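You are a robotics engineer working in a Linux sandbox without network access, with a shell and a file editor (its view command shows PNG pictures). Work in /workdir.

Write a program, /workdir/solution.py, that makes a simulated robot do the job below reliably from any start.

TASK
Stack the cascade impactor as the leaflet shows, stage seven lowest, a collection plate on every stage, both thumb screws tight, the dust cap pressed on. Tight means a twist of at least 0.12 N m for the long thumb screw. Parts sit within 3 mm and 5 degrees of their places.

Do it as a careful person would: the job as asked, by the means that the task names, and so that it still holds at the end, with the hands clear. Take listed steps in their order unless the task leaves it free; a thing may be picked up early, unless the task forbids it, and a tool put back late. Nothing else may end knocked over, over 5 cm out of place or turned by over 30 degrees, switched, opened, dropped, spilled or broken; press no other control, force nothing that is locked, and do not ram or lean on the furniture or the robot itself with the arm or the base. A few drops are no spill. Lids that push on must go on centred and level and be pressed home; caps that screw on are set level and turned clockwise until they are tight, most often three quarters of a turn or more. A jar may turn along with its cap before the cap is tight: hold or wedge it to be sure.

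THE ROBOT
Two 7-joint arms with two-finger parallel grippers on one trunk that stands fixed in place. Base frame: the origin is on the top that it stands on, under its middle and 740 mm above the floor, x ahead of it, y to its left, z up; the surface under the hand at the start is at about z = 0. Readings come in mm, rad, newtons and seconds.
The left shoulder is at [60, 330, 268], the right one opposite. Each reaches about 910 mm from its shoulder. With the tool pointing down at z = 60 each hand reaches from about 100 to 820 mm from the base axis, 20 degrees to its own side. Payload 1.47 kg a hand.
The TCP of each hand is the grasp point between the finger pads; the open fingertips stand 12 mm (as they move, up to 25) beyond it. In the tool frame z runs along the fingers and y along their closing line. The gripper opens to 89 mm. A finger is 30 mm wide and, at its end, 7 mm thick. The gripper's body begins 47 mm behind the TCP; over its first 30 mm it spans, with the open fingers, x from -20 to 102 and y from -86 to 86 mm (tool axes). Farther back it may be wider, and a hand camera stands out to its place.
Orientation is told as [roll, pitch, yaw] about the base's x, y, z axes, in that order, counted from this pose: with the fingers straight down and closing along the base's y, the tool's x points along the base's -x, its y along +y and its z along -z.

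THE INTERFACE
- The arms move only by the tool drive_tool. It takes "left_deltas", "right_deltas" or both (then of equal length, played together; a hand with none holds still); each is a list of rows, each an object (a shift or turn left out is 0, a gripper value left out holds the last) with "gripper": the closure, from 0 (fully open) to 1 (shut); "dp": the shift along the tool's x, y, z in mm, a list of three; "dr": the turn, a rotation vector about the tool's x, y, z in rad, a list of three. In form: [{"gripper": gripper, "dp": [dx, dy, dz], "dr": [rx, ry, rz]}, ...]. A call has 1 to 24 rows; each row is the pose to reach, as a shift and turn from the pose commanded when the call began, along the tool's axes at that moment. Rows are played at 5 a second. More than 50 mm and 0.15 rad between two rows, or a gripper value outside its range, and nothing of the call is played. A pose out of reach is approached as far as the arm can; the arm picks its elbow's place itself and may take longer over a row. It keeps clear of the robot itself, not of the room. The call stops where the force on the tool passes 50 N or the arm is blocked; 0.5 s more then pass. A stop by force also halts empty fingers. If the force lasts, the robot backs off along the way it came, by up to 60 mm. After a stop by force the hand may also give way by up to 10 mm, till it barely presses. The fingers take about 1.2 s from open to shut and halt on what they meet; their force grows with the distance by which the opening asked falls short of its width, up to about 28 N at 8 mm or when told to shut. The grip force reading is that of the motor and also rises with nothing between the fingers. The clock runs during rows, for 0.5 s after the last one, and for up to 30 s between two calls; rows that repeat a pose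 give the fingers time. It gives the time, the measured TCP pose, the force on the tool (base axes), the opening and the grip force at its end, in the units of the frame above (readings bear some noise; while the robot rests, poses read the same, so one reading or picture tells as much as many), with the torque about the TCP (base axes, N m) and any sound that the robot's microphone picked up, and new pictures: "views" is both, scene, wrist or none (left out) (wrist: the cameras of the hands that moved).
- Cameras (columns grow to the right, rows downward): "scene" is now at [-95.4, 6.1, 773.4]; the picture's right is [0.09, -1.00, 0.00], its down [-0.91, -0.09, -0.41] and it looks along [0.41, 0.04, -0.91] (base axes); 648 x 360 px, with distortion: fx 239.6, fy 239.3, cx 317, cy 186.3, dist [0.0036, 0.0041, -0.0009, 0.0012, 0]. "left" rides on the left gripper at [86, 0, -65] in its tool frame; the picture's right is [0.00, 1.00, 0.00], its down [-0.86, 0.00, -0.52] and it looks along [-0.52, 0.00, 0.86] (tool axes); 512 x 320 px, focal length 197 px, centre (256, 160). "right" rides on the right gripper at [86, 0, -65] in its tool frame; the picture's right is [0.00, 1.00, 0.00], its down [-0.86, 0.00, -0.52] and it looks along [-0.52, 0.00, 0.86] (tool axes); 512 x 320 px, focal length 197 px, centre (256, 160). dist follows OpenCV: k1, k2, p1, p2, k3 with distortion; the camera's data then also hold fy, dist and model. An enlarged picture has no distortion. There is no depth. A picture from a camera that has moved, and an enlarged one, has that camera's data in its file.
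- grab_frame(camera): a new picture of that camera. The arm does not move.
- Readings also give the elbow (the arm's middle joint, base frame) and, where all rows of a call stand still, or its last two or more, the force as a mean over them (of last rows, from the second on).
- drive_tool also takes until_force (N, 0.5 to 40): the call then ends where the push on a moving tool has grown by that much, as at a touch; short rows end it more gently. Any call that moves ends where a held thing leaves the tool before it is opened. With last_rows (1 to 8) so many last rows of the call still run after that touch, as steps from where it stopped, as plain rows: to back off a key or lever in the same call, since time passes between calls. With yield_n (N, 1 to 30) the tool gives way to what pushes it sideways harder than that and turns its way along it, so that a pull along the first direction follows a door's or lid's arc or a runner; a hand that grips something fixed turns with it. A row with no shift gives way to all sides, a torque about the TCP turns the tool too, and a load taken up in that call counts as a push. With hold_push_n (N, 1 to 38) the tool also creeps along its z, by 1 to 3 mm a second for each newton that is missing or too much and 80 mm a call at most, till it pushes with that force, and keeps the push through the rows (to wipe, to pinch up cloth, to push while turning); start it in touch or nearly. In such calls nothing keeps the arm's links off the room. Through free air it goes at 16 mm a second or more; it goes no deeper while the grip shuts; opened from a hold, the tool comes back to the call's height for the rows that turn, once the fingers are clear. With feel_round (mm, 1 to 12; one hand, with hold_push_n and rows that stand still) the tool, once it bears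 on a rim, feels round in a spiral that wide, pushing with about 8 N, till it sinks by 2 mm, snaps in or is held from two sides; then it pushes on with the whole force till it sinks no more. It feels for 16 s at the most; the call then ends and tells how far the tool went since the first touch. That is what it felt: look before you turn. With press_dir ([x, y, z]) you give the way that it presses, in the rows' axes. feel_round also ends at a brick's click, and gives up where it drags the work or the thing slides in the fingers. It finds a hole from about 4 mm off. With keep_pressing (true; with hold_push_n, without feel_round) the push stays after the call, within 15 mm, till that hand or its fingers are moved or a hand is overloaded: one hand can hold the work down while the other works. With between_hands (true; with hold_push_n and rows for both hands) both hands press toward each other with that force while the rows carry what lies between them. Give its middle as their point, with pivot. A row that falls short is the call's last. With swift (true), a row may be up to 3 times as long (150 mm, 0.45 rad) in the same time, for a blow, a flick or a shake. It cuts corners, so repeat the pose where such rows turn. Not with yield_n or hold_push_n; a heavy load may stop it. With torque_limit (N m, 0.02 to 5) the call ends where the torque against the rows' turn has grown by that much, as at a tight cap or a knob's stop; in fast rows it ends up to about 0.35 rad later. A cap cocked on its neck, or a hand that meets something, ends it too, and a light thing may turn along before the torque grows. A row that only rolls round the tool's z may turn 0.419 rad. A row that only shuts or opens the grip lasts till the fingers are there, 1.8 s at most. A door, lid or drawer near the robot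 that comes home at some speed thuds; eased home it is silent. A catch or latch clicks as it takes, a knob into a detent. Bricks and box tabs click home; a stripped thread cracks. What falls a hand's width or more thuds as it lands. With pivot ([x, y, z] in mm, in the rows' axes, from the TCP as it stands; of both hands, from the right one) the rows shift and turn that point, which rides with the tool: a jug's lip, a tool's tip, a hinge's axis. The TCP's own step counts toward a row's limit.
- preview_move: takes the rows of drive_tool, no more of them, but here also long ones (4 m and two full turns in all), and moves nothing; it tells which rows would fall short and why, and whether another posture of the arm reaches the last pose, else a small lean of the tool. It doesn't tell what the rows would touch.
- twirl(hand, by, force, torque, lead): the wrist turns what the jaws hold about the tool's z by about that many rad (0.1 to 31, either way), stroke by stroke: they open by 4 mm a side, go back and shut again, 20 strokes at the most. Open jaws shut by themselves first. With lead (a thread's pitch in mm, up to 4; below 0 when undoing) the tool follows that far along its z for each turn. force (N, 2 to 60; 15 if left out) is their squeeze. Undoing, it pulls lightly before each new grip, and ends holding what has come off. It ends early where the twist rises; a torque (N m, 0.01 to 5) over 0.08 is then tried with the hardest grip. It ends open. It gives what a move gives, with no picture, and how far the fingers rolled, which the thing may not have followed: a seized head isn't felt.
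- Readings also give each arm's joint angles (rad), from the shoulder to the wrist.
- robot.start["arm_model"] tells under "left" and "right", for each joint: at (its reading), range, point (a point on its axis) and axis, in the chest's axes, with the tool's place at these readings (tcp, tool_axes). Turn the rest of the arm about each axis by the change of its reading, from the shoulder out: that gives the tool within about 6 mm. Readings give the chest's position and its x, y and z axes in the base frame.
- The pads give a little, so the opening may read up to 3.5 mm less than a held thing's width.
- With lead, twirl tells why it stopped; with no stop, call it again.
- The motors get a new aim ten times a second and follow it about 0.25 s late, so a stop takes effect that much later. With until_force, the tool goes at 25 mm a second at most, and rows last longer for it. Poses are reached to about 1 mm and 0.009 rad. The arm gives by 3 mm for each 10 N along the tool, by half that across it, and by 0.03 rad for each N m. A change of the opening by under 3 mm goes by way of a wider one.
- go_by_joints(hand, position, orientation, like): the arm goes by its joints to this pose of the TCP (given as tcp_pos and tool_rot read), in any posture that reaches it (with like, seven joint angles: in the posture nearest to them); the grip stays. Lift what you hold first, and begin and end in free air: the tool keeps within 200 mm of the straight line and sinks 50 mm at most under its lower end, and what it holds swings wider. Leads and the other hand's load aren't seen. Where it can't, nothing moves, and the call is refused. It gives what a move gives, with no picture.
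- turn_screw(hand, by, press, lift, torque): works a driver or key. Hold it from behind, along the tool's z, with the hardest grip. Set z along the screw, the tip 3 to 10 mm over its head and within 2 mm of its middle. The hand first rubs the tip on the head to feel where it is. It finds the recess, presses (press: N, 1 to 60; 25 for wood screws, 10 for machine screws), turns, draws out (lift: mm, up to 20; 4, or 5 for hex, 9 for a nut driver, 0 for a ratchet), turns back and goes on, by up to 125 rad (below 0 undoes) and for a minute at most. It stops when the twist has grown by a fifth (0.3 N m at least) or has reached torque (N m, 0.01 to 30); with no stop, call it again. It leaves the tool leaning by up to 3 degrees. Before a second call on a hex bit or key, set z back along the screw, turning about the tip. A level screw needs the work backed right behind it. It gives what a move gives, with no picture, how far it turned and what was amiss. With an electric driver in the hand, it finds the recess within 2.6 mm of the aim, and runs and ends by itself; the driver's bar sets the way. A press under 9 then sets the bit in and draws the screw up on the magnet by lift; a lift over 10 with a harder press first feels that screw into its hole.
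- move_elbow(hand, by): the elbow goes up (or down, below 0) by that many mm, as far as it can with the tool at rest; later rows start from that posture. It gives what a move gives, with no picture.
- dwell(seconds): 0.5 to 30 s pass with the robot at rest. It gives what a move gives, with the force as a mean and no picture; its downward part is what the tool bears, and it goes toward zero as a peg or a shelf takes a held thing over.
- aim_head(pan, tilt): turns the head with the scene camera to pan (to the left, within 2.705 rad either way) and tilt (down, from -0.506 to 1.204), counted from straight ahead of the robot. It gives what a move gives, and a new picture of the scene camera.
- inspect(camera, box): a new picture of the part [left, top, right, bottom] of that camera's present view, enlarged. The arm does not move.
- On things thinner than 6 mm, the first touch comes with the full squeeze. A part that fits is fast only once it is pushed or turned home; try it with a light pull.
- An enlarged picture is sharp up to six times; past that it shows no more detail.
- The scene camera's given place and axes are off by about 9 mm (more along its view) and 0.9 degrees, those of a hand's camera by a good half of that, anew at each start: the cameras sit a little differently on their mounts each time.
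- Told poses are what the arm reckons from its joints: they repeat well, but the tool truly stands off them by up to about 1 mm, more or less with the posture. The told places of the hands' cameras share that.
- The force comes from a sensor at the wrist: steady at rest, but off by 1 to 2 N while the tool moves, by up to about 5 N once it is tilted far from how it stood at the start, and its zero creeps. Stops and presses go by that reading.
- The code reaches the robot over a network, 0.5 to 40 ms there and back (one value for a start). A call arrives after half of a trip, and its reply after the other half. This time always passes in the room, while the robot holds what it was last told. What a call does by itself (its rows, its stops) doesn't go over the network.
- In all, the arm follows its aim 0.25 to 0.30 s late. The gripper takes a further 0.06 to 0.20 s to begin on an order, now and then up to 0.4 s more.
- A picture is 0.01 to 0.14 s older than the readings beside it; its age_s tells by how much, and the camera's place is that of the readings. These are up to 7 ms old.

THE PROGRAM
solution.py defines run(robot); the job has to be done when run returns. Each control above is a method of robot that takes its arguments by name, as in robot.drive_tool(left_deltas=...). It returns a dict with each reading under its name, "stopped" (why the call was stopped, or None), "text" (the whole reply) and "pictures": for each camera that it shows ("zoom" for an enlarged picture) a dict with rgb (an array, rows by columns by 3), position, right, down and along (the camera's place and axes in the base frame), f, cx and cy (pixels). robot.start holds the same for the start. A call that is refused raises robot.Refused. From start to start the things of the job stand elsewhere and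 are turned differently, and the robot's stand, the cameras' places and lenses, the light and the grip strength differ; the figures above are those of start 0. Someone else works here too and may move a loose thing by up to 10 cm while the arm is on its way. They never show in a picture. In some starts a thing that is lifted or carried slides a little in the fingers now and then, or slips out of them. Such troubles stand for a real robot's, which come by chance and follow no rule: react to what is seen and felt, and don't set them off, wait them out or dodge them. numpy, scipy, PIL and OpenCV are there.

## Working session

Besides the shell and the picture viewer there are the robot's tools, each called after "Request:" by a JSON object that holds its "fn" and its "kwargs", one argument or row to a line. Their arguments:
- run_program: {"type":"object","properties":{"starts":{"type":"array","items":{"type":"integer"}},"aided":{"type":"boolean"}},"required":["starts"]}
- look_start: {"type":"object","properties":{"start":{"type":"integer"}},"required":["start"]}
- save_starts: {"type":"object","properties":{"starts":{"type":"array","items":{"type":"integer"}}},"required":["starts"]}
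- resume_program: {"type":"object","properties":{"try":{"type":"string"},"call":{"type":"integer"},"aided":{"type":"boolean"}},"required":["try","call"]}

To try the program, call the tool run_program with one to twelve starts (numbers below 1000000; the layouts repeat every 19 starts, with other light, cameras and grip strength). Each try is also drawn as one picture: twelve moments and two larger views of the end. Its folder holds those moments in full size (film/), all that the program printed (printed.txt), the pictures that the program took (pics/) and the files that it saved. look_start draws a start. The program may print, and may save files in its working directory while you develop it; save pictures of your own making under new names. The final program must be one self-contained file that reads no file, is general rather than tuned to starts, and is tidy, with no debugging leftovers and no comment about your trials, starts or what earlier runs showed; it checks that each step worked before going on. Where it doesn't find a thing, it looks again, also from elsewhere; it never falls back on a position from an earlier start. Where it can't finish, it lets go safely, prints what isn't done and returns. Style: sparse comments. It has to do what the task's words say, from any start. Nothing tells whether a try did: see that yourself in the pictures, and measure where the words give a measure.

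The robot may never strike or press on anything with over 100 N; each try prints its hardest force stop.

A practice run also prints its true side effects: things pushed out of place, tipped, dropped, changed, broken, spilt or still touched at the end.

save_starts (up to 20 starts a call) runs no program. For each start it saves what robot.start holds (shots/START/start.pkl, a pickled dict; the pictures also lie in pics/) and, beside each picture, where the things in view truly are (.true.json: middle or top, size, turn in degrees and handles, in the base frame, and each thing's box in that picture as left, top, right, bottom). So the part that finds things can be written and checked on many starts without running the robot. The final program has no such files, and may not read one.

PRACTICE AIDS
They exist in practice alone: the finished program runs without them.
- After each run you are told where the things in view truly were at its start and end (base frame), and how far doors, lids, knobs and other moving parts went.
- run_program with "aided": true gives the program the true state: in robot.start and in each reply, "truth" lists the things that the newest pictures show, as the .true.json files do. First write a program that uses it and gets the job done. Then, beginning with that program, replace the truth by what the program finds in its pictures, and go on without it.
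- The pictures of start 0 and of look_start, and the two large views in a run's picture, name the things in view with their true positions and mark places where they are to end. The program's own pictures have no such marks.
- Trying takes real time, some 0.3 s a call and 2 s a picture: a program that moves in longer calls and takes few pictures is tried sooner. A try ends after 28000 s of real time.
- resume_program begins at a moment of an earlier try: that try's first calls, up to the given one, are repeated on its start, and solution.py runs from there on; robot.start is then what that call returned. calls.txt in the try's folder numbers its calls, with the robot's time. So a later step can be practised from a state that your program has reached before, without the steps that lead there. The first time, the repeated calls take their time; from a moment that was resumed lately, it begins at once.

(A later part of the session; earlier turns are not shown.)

Request:
{"fn": "run_program", "kwargs": {
  "starts": [107,108,109,110,111,112,113,117,119,120,122,123],
  "aided": true
}}

```text
start 107: the program ran to its end; ended at 1080 s after 751 calls; force stops 0; side effects: none; picture: runs/026_start107/film.png
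truly, at the start (base frame, mm): impactor base middle [342.0, 209.0, 38.0], turned -157.0 degrees; backup filter middle [166.0, 211.0, 5.0], turned -57.0 degrees; black jet stage middle [250.0, 479.0, 11.0], turned -139.0 degrees; purple jet stage middle [263.0, 379.0, 11.0], turned -52.0 degrees; collection plate middle [134.0, 21.0, 5.0], turned -44.0 degrees; blue jet stage middle [524.0, 542.0, 11.0], turned 19.0 degrees; collection plate middle [-42.0, 126.0, 5.0], turned -68.0 degrees; green jet stage middle [614.0, 302.0, 11.0], turned -87.0 degrees; collection plate middle [528.0, 128.0, 5.0], turned -122.0 degrees; yellow jet stage middle [437.0, 351.0, 11.0], turned 133.0 degrees; collection plate middle [227.0, 74.0, 5.0], turned 82.0 degrees; orange jet stage middle [712.0, 261.0, 11.0], turned 113.0 degrees; collection plate middle [265.0, 1.0, 5.0], turned 97.0 degrees; red jet stage middle [429.0, 65.0, 11.0], turned 69.0 degrees; collection plate middle [132.0, 112.0, 5.0], turned -142.0 degrees; inlet cone middle [585.0, 421.0, 31.0], turned -172.0 degrees
truly, at the end (base frame, mm): impactor base middle [342.0, 209.0, 38.0], turned -157.0 degrees; black jet stage middle [341.0, 210.0, 45.0], turned 163.0 degrees; purple jet stage middle [341.0, 210.0, 63.0], turned -38.0 degrees; blue jet stage middle [341.0, 209.0, 81.0], turned -41.0 degrees; green jet stage middle [341.0, 209.0, 99.0], turned -133.0 degrees; yellow jet stage middle [341.0, 209.0, 117.0], turned 102.0 degrees; orange jet stage middle [341.0, 209.0, 135.0], turned 38.0 degrees; red jet stage middle [341.0, 210.0, 153.0], turned 53.0 degrees; inlet cone middle [341.0, 210.0, 191.0], turned 142.0 degrees; clamp yoke middle [341.0, 211.0, 197.0], turned 23.0 degrees; long thumb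 screw middle [286.0, 187.0, 143.0], turned -67.0 degrees; long thumb screw middle [396.0, 235.0, 143.0], turned -63.0 degrees; dust cap middle [340.0, 210.0, 220.0], turned -103.0 degrees; leaflet middle [603.0, -13.0, 133.0], turned -132.0 degrees
The impactor is assembled.
cpu 122

start 108: the program ran to its end; ended at 1027 s after 721 calls; force stops 0; side effects: none; picture: runs/026_start108/film.png
truly, at the start (base frame, mm): impactor base middle [337.0, -226.0, 38.0], turned -47.0 degrees; backup filter middle [415.0, -42.0, 5.0], turned -138.0 degrees; black jet stage middle [210.0, -39.0, 11.0], turned -37.0 degrees; collection plate middle [250.0, -339.0, 5.0], turned 37.0 degrees; purple jet stage middle [468.0, -102.0, 11.0], turned -97.0 degrees; collection plate middle [468.0, -305.0, 5.0], turned 156.0 degrees; blue jet stage middle [284.0, 24.0, 11.0], turned 9.0 degrees; collection plate middle [656.0, -267.0, 5.0], turned -84.0 degrees; green jet stage middle [256.0, -110.0, 11.0], turned -46.0 degrees; collection plate middle [777.0, -366.0, 5.0], turned -171.0 degrees; yellow jet stage middle [153.0, -245.0, 11.0], turned 172.0 degrees; collection plate middle [574.0, -426.0, 5.0], turned 154.0 degrees; orange jet stage middle [94.0, 112.0, 11.0], turned 35.0 degrees; collection plate middle [502.0, -502.0, 5.0], turned 14.0 degrees; red jet stage middle [99.0, -102.0, 11.0], turned 20.0 degrees; collection plate middle [506.0, -377.0, 5.0], turned -173.0 degrees
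truly, at the end (base frame, mm): impactor base middle [337.0, -225.0, 38.0], turned -48.0 degrees; black jet stage middle [336.0, -227.0, 45.0], turned -7.0 degrees; purple jet stage middle [336.0, -228.0, 63.0], turned -113.0 degrees; blue jet stage middle [337.0, -228.0, 81.0], turned 9.0 degrees; green jet stage middle [337.0, -228.0, 99.0], turned -152.0 degrees; yellow jet stage middle [337.0, -228.0, 117.0], turned 111.0 degrees; orange jet stage middle [337.0, -228.0, 135.0], turned -41.0 degrees; red jet stage middle [337.0, -228.0, 153.0], turned 65.0 degrees; inlet cone middle [337.0, -228.0, 191.0], turned 14.0 degrees; clamp yoke middle [336.0, -228.0, 197.0], turned -48.0 degrees; long thumb screw middle [295.0, -183.0, 143.0], turned 44.0 degrees; long thumb screw middle [376.0, -271.0, 143.0], turned 90.0 degrees; dust cap middle [337.0, -228.0, 219.0], turned -104.0 degrees
The impactor is assembled.
cpu 91

start 109: the program ran to its end; ended at 1053 s after 782 calls; force stops 0; side effects: none; picture: runs/026_start109/film.png
truly, at the start (base frame, mm): impactor base middle [284.0, -354.0, 38.0], turned 176.0 degrees; backup filter middle [671.0, -379.0, 5.0], turned -121.0 degrees; black jet stage middle [181.0, -226.0, 11.0], turned 135.0 degrees; collection plate middle [473.0, -505.0, 5.0], turned 123.0 degrees; purple jet stage middle [265.0, -7.0, 11.0], turned -8.0 degrees; collection plate middle [491.0, -396.0, 5.0], turned -102.0 degrees; blue jet stage middle [-96.0, -121.0, 11.0], turned -137.0 degrees; collection plate middle [708.0, -460.0, 5.0], turned -83.0 degrees; green jet stage middle [484.0, -163.0, 11.0], turned 107.0 degrees; collection plate middle [559.0, -451.0, 5.0], turned -12.0 degrees; yellow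 jet stage middle [85.0, -167.0, 11.0], turned 68.0 degrees; collection plate middle [399.0, -702.0, 5.0], turned 60.0 degrees; orange jet stage middle [121.0, -7.0, 11.0], turned -130.0 degrees; collection plate middle [453.0, -599.0, 5.0], turned -9.0 degrees; red jet stage middle [223.0, -112.0, 11.0], turned 27.0 degrees; collection plate middle [615.0, -281.0, 5.0], turned 23.0 degrees
truly, at the end (base frame, mm): impactor base middle [283.0, -354.0, 38.0], turned 177.0 degrees; black jet stage middle [283.0, -351.0, 45.0], turned -135.0 degrees; purple jet stage middle [283.0, -350.0, 63.0], turned -67.0 degrees; blue jet stage middle [283.0, -350.0, 81.0], turned 104.0 degrees; green jet stage middle [283.0, -350.0, 99.0], turned 78.0 degrees; yellow jet stage middle [283.0, -350.0, 117.0], turned 24.0 degrees; orange jet stage middle [283.0, -350.0, 135.0], turned -160.0 degrees; red jet stage middle [283.0, -350.0, 153.0], turned -17.0 degrees; inlet cone middle [283.0, -351.0, 191.0], turned -83.0 degrees; clamp yoke middle [282.0, -351.0, 197.0], turned -4.0 degrees; long thumb screw middle [343.0, -355.0, 143.0], turned -59.0 degrees; long thumb screw middle [223.0, -348.0, 143.0], turned -13.0 degrees; dust cap middle [283.0, -351.0, 219.0], turned 38.0 degrees
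The impactor is assembled.
cpu 84

start 110: the program ran to its end; ended at 1176 s after 832 calls; force stops 0; side effects: none; picture: runs/026_start110/film.png
truly, at the start (base frame, mm): impactor base middle [211.0, 52.0, 38.0], turned -89.0 degrees; black jet stage middle [376.0, 434.0, 11.0], turned -5.0 degrees; collection plate middle [165.0, -99.0, 5.0], turned -53.0 degrees; purple jet stage middle [70.0, 180.0, 11.0], turned -98.0 degrees; collection plate middle [337.0, -152.0, 5.0], turned 65.0 degrees; collection plate middle [48.0, -178.0, 5.0], turned -78.0 degrees; yellow jet stage middle [287.0, 402.0, 11.0], turned 158.0 degrees; collection plate middle [246.0, -193.0, 5.0], turned 131.0 degrees; orange jet stage middle [251.0, 304.0, 11.0], turned 150.0 degrees; collection plate middle [419.0, -262.0, 5.0], turned -140.0 degrees; red jet stage middle [161.0, 237.0, 11.0], turned 162.0 degrees; collection plate middle [314.0, -59.0, 5.0], turned -1.0 degrees; inlet cone middle [387.0, 210.0, 31.0], turned -70.0 degrees; clamp yoke middle [383.0, 45.0, 6.0], turned -95.0 degrees; long thumb screw middle [197.0, -332.0, 86.0], turned -90.0 degrees; long thumb screw middle [266.0, -332.0, 86.0], turned -90.0 degrees
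truly, at the end (base frame, mm): impactor base middle [211.0, 52.0, 38.0], turned -89.0 degrees; black jet stage middle [209.0, 52.0, 45.0], turned -80.0 degrees; purple jet stage middle [209.0, 51.0, 63.0], turned -83.0 degrees; blue jet stage middle [209.0, 51.0, 81.0], turned -18.0 degrees; green jet stage middle [209.0, 52.0, 99.0], turned 65.0 degrees; yellow jet stage middle [210.0, 52.0, 117.0], turned 83.0 degrees; orange jet stage middle [210.0, 51.0, 135.0], turned 180.0 degrees; red jet stage middle [210.0, 51.0, 153.0], turned -123.0 degrees; inlet cone middle [210.0, 51.0, 191.0], turned -115.0 degrees; clamp yoke middle [209.0, 52.0, 197.0], turned -89.0 degrees; long thumb screw middle [210.0, -8.0, 143.0], turned 29.0 degrees; long thumb screw middle [208.0, 112.0, 143.0], turned -31.0 degrees; dust cap middle [210.0, 51.0, 219.0], turned -66.0 degrees; leaflet middle [605.0, 115.0, 133.0], turned -84.0 degrees
survey: the right camera could not be calibrated
The impactor is assembled.
cpu 118

start 111: the program ran to its end; ended at 1042 s after 747 calls; force stops 0; side effects: none; picture: runs/026_start111/film.png
truly, at the start (base frame, mm): impactor base middle [235.0, 123.0, 38.0], turned -136.0 degrees; backup filter middle [131.0, 185.0, 5.0], turned -85.0 degrees; black jet stage middle [461.0, 334.0, 11.0], turned -150.0 degrees; collection plate middle [257.0, 297.0, 5.0], turned 36.0 degrees; purple jet stage middle [285.0, 23.0, 11.0], turned 97.0 degrees; collection plate middle [181.0, 255.0, 5.0], turned -47.0 degrees; blue jet stage middle [647.0, 397.0, 11.0], turned -3.0 degrees; collection plate middle [295.0, -102.0, 5.0], turned -90.0 degrees; green jet stage middle [395.0, 9.0, 11.0], turned -46.0 degrees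; collection plate middle [458.0, 145.0, 5.0], turned 83.0 degrees; yellow jet stage middle [600.0, 482.0, 11.0], turned -12.0 degrees; collection plate middle [91.0, 41.0, 5.0], turned -168.0 degrees; orange jet stage middle [582.0, 279.0, 11.0], turned -76.0 degrees; collection plate middle [375.0, 167.0, 5.0], turned -146.0 degrees; red jet stage middle [368.0, 295.0, 11.0], turned 164.0 degrees; collection plate middle [174.0, -59.0, 5.0], turned -128.0 degrees
truly, at the end (base frame, mm): impactor base middle [234.0, 123.0, 38.0], turned -136.0 degrees; black jet stage middle [233.0, 125.0, 45.0], turned 131.0 degrees; purple jet stage middle [233.0, 125.0, 63.0], turned 53.0 degrees; blue jet stage middle [233.0, 125.0, 81.0], turned -34.0 degrees; green jet stage middle [233.0, 125.0, 99.0], turned -1.0 degrees; yellow jet stage middle [233.0, 125.0, 117.0], turned -72.0 degrees; orange jet stage middle [232.0, 125.0, 135.0], turned -124.0 degrees; red jet stage middle [232.0, 125.0, 153.0], turned 119.0 degrees; inlet cone middle [232.0, 125.0, 191.0], turned 71.0 degrees; clamp yoke middle [232.0, 124.0, 197.0], turned -136.0 degrees; long thumb screw middle [276.0, 166.0, 143.0], turned 120.0 degrees; long thumb screw middle [189.0, 83.0, 143.0], turned -146.0 degrees; dust cap middle [233.0, 125.0, 220.0], turned -72.0 degrees
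orange stage: the orange stage has slipped out
The impactor is assembled.
cpu 108

start 112: the program ran to its end; ended at 1567 s after 967 calls; force stops 0; side effects: none; picture: runs/026_start112/film.png
truly, at the start (base frame, mm): impactor base middle [183.0, 309.0, 38.0], turned -97.0 degrees; backup filter middle [221.0, 38.0, 5.0], turned 33.0 degrees; black jet stage middle [39.0, 662.0, 11.0], turned -118.0 degrees; collection plate middle [322.0, 165.0, 5.0], turned 106.0 degrees; purple jet stage middle [54.0, 199.0, 11.0], turned 175.0 degrees; collection plate middle [335.0, 82.0, 5.0], turned -98.0 degrees; blue jet stage middle [195.0, 611.0, 11.0], turned 142.0 degrees; collection plate middle [376.0, -24.0, 5.0], turned 95.0 degrees; green jet stage middle [347.0, 286.0, 11.0], turned 85.0 degrees; collection plate middle [130.0, 174.0, 5.0], turned -59.0 degrees; yellow jet stage middle [21.0, 446.0, 11.0], turned -172.0 degrees; collection plate middle [414.0, 205.0, 5.0], turned 7.0 degrees; orange jet stage middle [313.0, 711.0, 11.0], turned 43.0 degrees; collection plate middle [219.0, 155.0, 5.0], turned 1.0 degrees; red jet stage middle [201.0, 482.0, 11.0], turned -42.0 degrees; collection plate middle [7.0, 92.0, 5.0], turned -13.0 degrees
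truly, at the end (base frame, mm): impactor base middle [183.0, 309.0, 38.0], turned -97.0 degrees; black jet stage middle [181.0, 309.0, 45.0], turned 137.0 degrees; purple jet stage middle [181.0, 309.0, 63.0], turned -4.0 degrees; blue jet stage middle [182.0, 310.0, 81.0], turned 7.0 degrees; green jet stage middle [182.0, 310.0, 99.0], turned 55.0 degrees; yellow jet stage middle [182.0, 309.0, 117.0], turned 67.0 degrees; orange jet stage middle [182.0, 309.0, 135.0], turned -33.0 degrees; red jet stage middle [182.0, 309.0, 153.0], turned -102.0 degrees; inlet cone middle [181.0, 309.0, 191.0], turned 162.0 degrees; clamp yoke middle [293.0, 131.0, 6.0], turned -53.0 degrees; long thumb screw middle [152.0, -118.0, 86.0], turned -70.0 degrees; long thumb screw middle [217.0, -94.0, 86.0], turned -70.0 degrees; dust cap middle [115.0, 40.0, 8.0], turned -143.0 degrees; screw stand middle [184.0, -106.0, 30.0], turned 20.0 degrees; leaflet middle [561.0, 261.0, 133.0], turned -93.0 degrees
yoke: no free spot for the yoke
yoke: no free spot for the yoke
yoke: no free spot for the yoke
yoke: no free spot for the yoke
yoke: no free spot for the yoke
yoke: no free spot for the yoke
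Stopped: gave up after six attempts. Not done: yoke, screw, screwing in, screw, screwing in, tightening, tightening, cap, pressing the cap.
cpu 453

start 113: the program ran to its end; ended at 1124 s after 796 calls; force stops 0; side effects: none; picture: runs/026_start113/film.png
truly, at the start (base frame, mm): impactor base middle [355.0, -316.0, 38.0], turned -52.0 degrees; backup filter middle [444.0, -444.0, 5.0], turned 23.0 degrees; black jet stage middle [176.0, -249.0, 11.0], turned -88.0 degrees; collection plate middle [194.0, -359.0, 5.0], turned 134.0 degrees; purple jet stage middle [104.0, 109.0, 11.0], turned -64.0 degrees; collection plate middle [280.0, -486.0, 5.0], turned 117.0 degrees; blue jet stage middle [215.0, -82.0, 11.0], turned 156.0 degrees; collection plate middle [551.0, -447.0, 5.0], turned 113.0 degrees; green jet stage middle [118.0, -129.0, 11.0], turned 6.0 degrees; collection plate middle [541.0, -226.0, 5.0], turned 141.0 degrees; yellow jet stage middle [340.0, -99.0, 11.0], turned 131.0 degrees; collection plate middle [377.0, -502.0, 5.0], turned -177.0 degrees; orange jet stage middle [317.0, 30.0, 11.0], turned -62.0 degrees; collection plate middle [614.0, -361.0, 5.0], turned -73.0 degrees; red jet stage middle [479.0, -151.0, 11.0], turned 31.0 degrees; collection plate middle [482.0, -515.0, 5.0], turned -137.0 degrees
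truly, at the end (base frame, mm): impactor base middle [355.0, -316.0, 38.0], turned -52.0 degrees; black jet stage middle [353.0, -317.0, 45.0], turned -73.0 degrees; collection plate middle [354.0, -317.0, 167.0], turned 75.0 degrees; purple jet stage middle [354.0, -317.0, 63.0], turned -154.0 degrees; blue jet stage middle [354.0, -317.0, 81.0], turned 96.0 degrees; green jet stage middle [354.0, -317.0, 99.0], turned -70.0 degrees; yellow jet stage middle [354.0, -317.0, 117.0], turned 86.0 degrees; orange jet stage middle [354.0, -318.0, 135.0], turned -61.0 degrees; red jet stage middle [354.0, -317.0, 153.0], turned 31.0 degrees; inlet cone middle [354.0, -317.0, 191.0], turned 79.0 degrees; clamp yoke middle [353.0, -318.0, 197.0], turned -52.0 degrees; long thumb screw middle [389.0, -365.0, 143.0], turned 26.0 degrees; long thumb screw middle [316.0, -270.0, 143.0], turned 13.0 degrees; dust cap middle [354.0, -317.0, 219.0], turned 142.0 degrees; leaflet middle [620.0, -42.0, 133.0], turned -50.0 degrees
The impactor is assembled.
cpu 117

start 117: the program ran to its end; ended at 1086 s after 775 calls; force stops 0; side effects: none; picture: runs/026_start117/film.png
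truly, at the start (base frame, mm): impactor base middle [169.0, 130.0, 38.0], turned -122.0 degrees; backup filter middle [376.0, 50.0, 5.0], turned -76.0 degrees; black jet stage middle [305.0, 385.0, 11.0], turned 84.0 degrees; collection plate middle [254.0, -18.0, 5.0], turned 106.0 degrees; purple jet stage middle [179.0, 424.0, 11.0], turned 111.0 degrees; collection plate middle [240.0, -167.0, 5.0], turned 171.0 degrees; collection plate middle [353.0, -44.0, 5.0], turned -120.0 degrees; green jet stage middle [365.0, 248.0, 11.0], turned -149.0 degrees; collection plate middle [295.0, 77.0, 5.0], turned 74.0 degrees; yellow jet stage middle [182.0, 298.0, 11.0], turned 130.0 degrees; collection plate middle [117.0, -61.0, 5.0], turned 9.0 degrees; orange jet stage middle [334.0, 514.0, 11.0], turned 100.0 degrees; collection plate middle [230.0, -108.0, 5.0], turned -88.0 degrees; red jet stage middle [279.0, 310.0, 11.0], turned -90.0 degrees; collection plate middle [420.0, -176.0, 5.0], turned 94.0 degrees; inlet cone middle [375.0, 129.0, 31.0], turned -153.0 degrees
truly, at the end (base frame, mm): impactor base middle [169.0, 130.0, 38.0], turned -122.0 degrees; black jet stage middle [167.0, 132.0, 45.0], turned -36.0 degrees; purple jet stage middle [167.0, 132.0, 63.0], turned -54.0 degrees; blue jet stage middle [167.0, 131.0, 81.0], turned 179.0 degrees; green jet stage middle [167.0, 131.0, 99.0], turned -150.0 degrees; yellow jet stage middle [167.0, 131.0, 117.0], turned -50.0 degrees; orange jet stage middle [167.0, 131.0, 135.0], turned 40.0 degrees; red jet stage middle [167.0, 131.0, 153.0], turned -105.0 degrees; inlet cone middle [167.0, 131.0, 191.0], turned 178.0 degrees; clamp yoke middle [166.0, 131.0, 197.0], turned -122.0 degrees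; long thumb screw middle [134.0, 80.0, 143.0], turned -77.0 degrees; long thumb screw middle [199.0, 182.0, 143.0], turned -130.0 degrees; dust cap middle [167.0, 131.0, 220.0], turned 131.0 degrees
The impactor is assembled.
cpu 99

start 119: the program ran to its end; ended at 1173 s after 828 calls; force stops 0; side effects: none; picture: runs/026_start119/film.png
truly, at the start (base frame, mm): impactor base middle [202.0, -53.0, 38.0], turned -93.0 degrees; backup filter middle [380.0, -108.0, 5.0], turned -163.0 degrees; black jet stage middle [295.0, 215.0, 11.0], turned 28.0 degrees; collection plate middle [94.0, -209.0, 5.0], turned 149.0 degrees; purple jet stage middle [196.0, 253.0, 11.0], turned -74.0 degrees; blue jet stage middle [171.0, 390.0, 11.0], turned 21.0 degrees; collection plate middle [358.0, -351.0, 5.0], turned -127.0 degrees; green jet stage middle [418.0, 103.0, 11.0], turned 90.0 degrees; collection plate middle [212.0, -252.0, 5.0], turned -108.0 degrees; yellow jet stage middle [91.0, 147.0, 11.0], turned -155.0 degrees; collection plate middle [58.0, -122.0, 5.0], turned -96.0 degrees; orange jet stage middle [384.0, 280.0, 11.0], turned 87.0 degrees; collection plate middle [254.0, -394.0, 5.0], turned 167.0 degrees; red jet stage middle [225.0, 100.0, 11.0], turned -80.0 degrees; collection plate middle [190.0, -331.0, 5.0], turned 3.0 degrees; inlet cone middle [503.0, 130.0, 31.0], turned 43.0 degrees
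truly, at the end (base frame, mm): impactor base middle [202.0, -53.0, 38.0], turned -93.0 degrees; black jet stage middle [199.0, -53.0, 45.0], turned -19.0 degrees; purple jet stage middle [199.0, -53.0, 63.0], turned -29.0 degrees; blue jet stage middle [199.0, -53.0, 81.0], turned -41.0 degrees; green jet stage middle [199.0, -53.0, 99.0], turned 30.0 degrees; yellow jet stage middle [199.0, -53.0, 117.0], turned -139.0 degrees; orange jet stage middle [200.0, -53.0, 135.0], turned 27.0 degrees; red jet stage middle [199.0, -52.0, 153.0], turned -50.0 degrees; inlet cone middle [199.0, -52.0, 191.0], turned -78.0 degrees; clamp yoke middle [199.0, -53.0, 197.0], turned 87.0 degrees; long thumb screw middle [196.0, -113.0, 143.0], turned 73.0 degrees; long thumb screw middle [203.0, 7.0, 143.0], turned -18.0 degrees; dust cap middle [199.0, -52.0, 219.0], turned 73.0 degrees; leaflet middle [560.0, -158.0, 133.0], turned -86.0 degrees
yellow stage: the yellow stage has slipped out
The impactor is assembled.
cpu 127

start 120: the program ran to its end; ended at 1075 s after 783 calls; force stops 0; side effects: none; picture: runs/026_start120/film.png
truly, at the start (base frame, mm): impactor base middle [338.0, -305.0, 38.0], turned -51.0 degrees; backup filter middle [677.0, -371.0, 5.0], turned -177.0 degrees; black jet stage middle [199.0, -87.0, 11.0], turned -45.0 degrees; collection plate middle [426.0, -72.0, 5.0], turned -39.0 degrees; purple jet stage middle [200.0, -187.0, 11.0], turned 53.0 degrees; collection plate middle [480.0, -391.0, 5.0], turned 148.0 degrees; blue jet stage middle [185.0, 74.0, 11.0], turned -20.0 degrees; collection plate middle [463.0, -470.0, 5.0], turned 116.0 degrees; green jet stage middle [371.0, -124.0, 11.0], turned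 -153.0 degrees; collection plate middle [250.0, -472.0, 5.0], turned -98.0 degrees; yellow jet stage middle [0.0, -144.0, 11.0], turned 117.0 degrees; collection plate middle [556.0, -353.0, 5.0], turned -66.0 degrees; orange jet stage middle [106.0, -34.0, 11.0], turned -106.0 degrees; collection plate middle [672.0, -492.0, 5.0], turned 19.0 degrees; red jet stage middle [198.0, -376.0, 11.0], turned -88.0 degrees; collection plate middle [340.0, -514.0, 5.0], turned 172.0 degrees
truly, at the end (base frame, mm): impactor base middle [338.0, -305.0, 38.0], turned -51.0 degrees; black jet stage middle [336.0, -307.0, 45.0], turned -104.0 degrees; purple jet stage middle [336.0, -306.0, 63.0], turned 53.0 degrees; blue jet stage middle [336.0, -306.0, 81.0], turned -106.0 degrees; green jet stage middle [336.0, -306.0, 99.0], turned 178.0 degrees; yellow jet stage middle [336.0, -306.0, 117.0], turned 72.0 degrees; orange jet stage middle [336.0, -306.0, 135.0], turned 180.0 degrees; red jet stage middle [335.0, -306.0, 153.0], turned -73.0 degrees; inlet cone middle [335.0, -306.0, 191.0], turned -28.0 degrees; clamp yoke middle [335.0, -307.0, 197.0], turned -51.0 degrees; long thumb screw middle [298.0, -260.0, 143.0], turned 15.0 degrees; long thumb screw middle [373.0, -353.0, 143.0], turned -76.0 degrees; dust cap middle [336.0, -307.0, 220.0], turned 175.0 degrees; leaflet middle [641.0, -63.0, 133.0], turned -49.0 degrees
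The impactor is assembled.
cpu 96

start 122: the program ran to its end; ended at 1842 s after 1276 calls; force stops 0; side effects: none; picture: runs/026_start122/film.png
truly, at the start (base frame, mm): impactor base middle [175.0, 354.0, 38.0], turned 89.0 degrees; backup filter middle [178.0, 173.0, 5.0], turned 145.0 degrees; black jet stage middle [362.0, 683.0, 11.0], turned -96.0 degrees; collection plate middle [80.0, -61.0, 5.0], turned -153.0 degrees; purple jet stage middle [247.0, 530.0, 11.0], turned 108.0 degrees; collection plate middle [164.0, -23.0, 5.0], turned -27.0 degrees; collection plate middle [299.0, -126.0, 5.0], turned -120.0 degrees; green jet stage middle [360.0, 183.0, 11.0], turned 178.0 degrees; collection plate middle [77.0, -205.0, 5.0], turned 124.0 degrees; collection plate middle [286.0, 6.0, 5.0], turned -54.0 degrees; collection plate middle [67.0, 183.0, 5.0], turned -170.0 degrees; red jet stage middle [252.0, 155.0, 11.0], turned 175.0 degrees; collection plate middle [355.0, 55.0, 5.0], turned 25.0 degrees; inlet cone middle [368.0, 543.0, 31.0], turned 23.0 degrees; clamp yoke middle [352.0, 385.0, 6.0], turned 152.0 degrees; long thumb screw middle [156.0, -133.0, 86.0], turned -82.0 degrees
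truly, at the end (base frame, mm): impactor base middle [175.0, 354.0, 38.0], turned 89.0 degrees; black jet stage middle [178.0, 353.0, 45.0], turned -114.0 degrees; purple jet stage middle [179.0, 354.0, 63.0], turned 19.0 degrees; blue jet stage middle [179.0, 354.0, 81.0], turned -175.0 degrees; green jet stage middle [179.0, 354.0, 99.0], turned -58.0 degrees; yellow jet stage middle [178.0, 354.0, 117.0], turned -135.0 degrees; orange jet stage middle [179.0, 354.0, 135.0], turned -123.0 degrees; red jet stage middle [179.0, 354.0, 153.0], turned -155.0 degrees; inlet cone middle [179.0, 353.0, 191.0], turned 7.0 degrees; clamp yoke middle [178.0, 354.0, 197.0], turned -91.0 degrees; long thumb screw middle [176.0, 294.0, 143.0], turned -64.0 degrees; long thumb screw middle [179.0, 414.0, 143.0], turned 44.0 degrees; dust cap middle [179.0, 353.0, 220.0], turned 63.0 degrees; leaflet middle [580.0, 262.0, 133.0], turned -91.0 degrees
filter: the way down with the filter was cut short
green stage: the green stage has slipped out
yoke: the yoke has slipped out
The impactor is assembled.
cpu 227

start 123: the program ran to its end; ended at 1140 s after 809 calls; force stops 0; side effects: none; picture: runs/026_start123/film.png
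truly, at the start (base frame, mm): impactor base middle [226.0, 129.0, 38.0], turned -95.0 degrees; backup filter middle [297.0, -75.0, 5.0], turned 56.0 degrees; black jet stage middle [120.0, 120.0, 11.0], turned -95.0 degrees; collection plate middle [226.0, -105.0, 5.0], turned -67.0 degrees; purple jet stage middle [111.0, -23.0, 11.0], turned -124.0 degrees; collection plate middle [330.0, -222.0, 5.0], turned 99.0 degrees; blue jet stage middle [495.0, 323.0, 11.0], turned -95.0 degrees; collection plate middle [332.0, -313.0, 5.0], turned 179.0 degrees; green jet stage middle [385.0, 163.0, 11.0], turned 54.0 degrees; collection plate middle [297.0, -150.0, 5.0], turned -99.0 degrees; yellow jet stage middle [315.0, 271.0, 11.0], turned -85.0 degrees; collection plate middle [128.0, -127.0, 5.0], turned 91.0 degrees; orange jet stage middle [307.0, 552.0, 11.0], turned 143.0 degrees; collection plate middle [391.0, 22.0, 5.0], turned 29.0 degrees; inlet cone middle [307.0, 373.0, 31.0], turned -49.0 degrees; clamp yoke middle [313.0, 130.0, 6.0], turned -90.0 degrees
truly, at the end (base frame, mm): impactor base middle [226.0, 129.0, 38.0], turned -94.0 degrees; black jet stage middle [224.0, 129.0, 45.0], turned -49.0 degrees; purple jet stage middle [224.0, 129.0, 63.0], turned -109.0 degrees; blue jet stage middle [223.0, 130.0, 81.0], turned 116.0 degrees; green jet stage middle [223.0, 130.0, 99.0], turned 39.0 degrees; yellow jet stage middle [224.0, 130.0, 117.0], turned -100.0 degrees; orange jet stage middle [224.0, 130.0, 135.0], turned 53.0 degrees; red jet stage middle [224.0, 130.0, 153.0], turned 26.0 degrees; inlet cone middle [224.0, 129.0, 191.0], turned -109.0 degrees; clamp yoke middle [223.0, 129.0, 197.0], turned -94.0 degrees; long thumb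 screw middle [219.0, 69.0, 143.0], turned -76.0 degrees; long thumb screw middle [228.0, 189.0, 143.0], turned -140.0 degrees; dust cap middle [224.0, 129.0, 220.0], turned 76.0 degrees; leaflet middle [575.0, 53.0, 133.0], turned -99.0 degrees
The impactor is assembled.
cpu 129
```

```bash
cd /workdir; ls; wc -l src/*.py; cat lg.sh; ls runs | tail -20
```

```text
build.py
chk.py
data.py
dev
ed.py
exp_common.py
kin0.py
lg.sh
lib.py
lib0.py
lint.py
map.py
mont.py
pics
plot.py
runs
shots
sim.py
solution.py
src
st.py
start0
t1.py
t10.py
t11.py
t12.py
t13.py
t14.py
t15.py
t16.py
t17.py
t18.py
t19.py
t2.py
t20.py
t21.py
t22.py
t23.py
t24.py
t25.py
t26.py
t27.py
t28.py
t29.py
t3.py
t30.py
t31.py
t32.py
t33.py
t4.py
t5.py
t6.py
t7.py
t8.py
t9.py
tmp
vw.py
  351 src/a_geometry.py
  104 src/b_parts.py
  312 src/c_vision.py
  190 src/d_arm.py
  279 src/e_bench.py
  320 src/f_handling.py
  444 src/g_job.py
 2000 total
#!/bin/bash
# lg.sh run from to [width]
awk -v a=$2 -v b=$3 '$1+0>=a && $1+0<=b' runs/$1/debug.txt | sed 's/the force on the tool changed by as much as was asked.*/touch/; s/array(//g; s/  */ /g' | sed "s/hardest press of base, trunk or arm so far: [0-9]* N | stops so far: [0-9]*//" | grep -v "STATE\|\(left\|right\) $" | cut -c1-${4:-210}
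023_start96
024_start100
024_start104
024_start3
024_start5
024_start9
024_start98
025_start100
026_start107
026_start108
026_start109
026_start110
026_start111
026_start112
026_start113
026_start117
026_start119
026_start120
026_start122
026_start123
```

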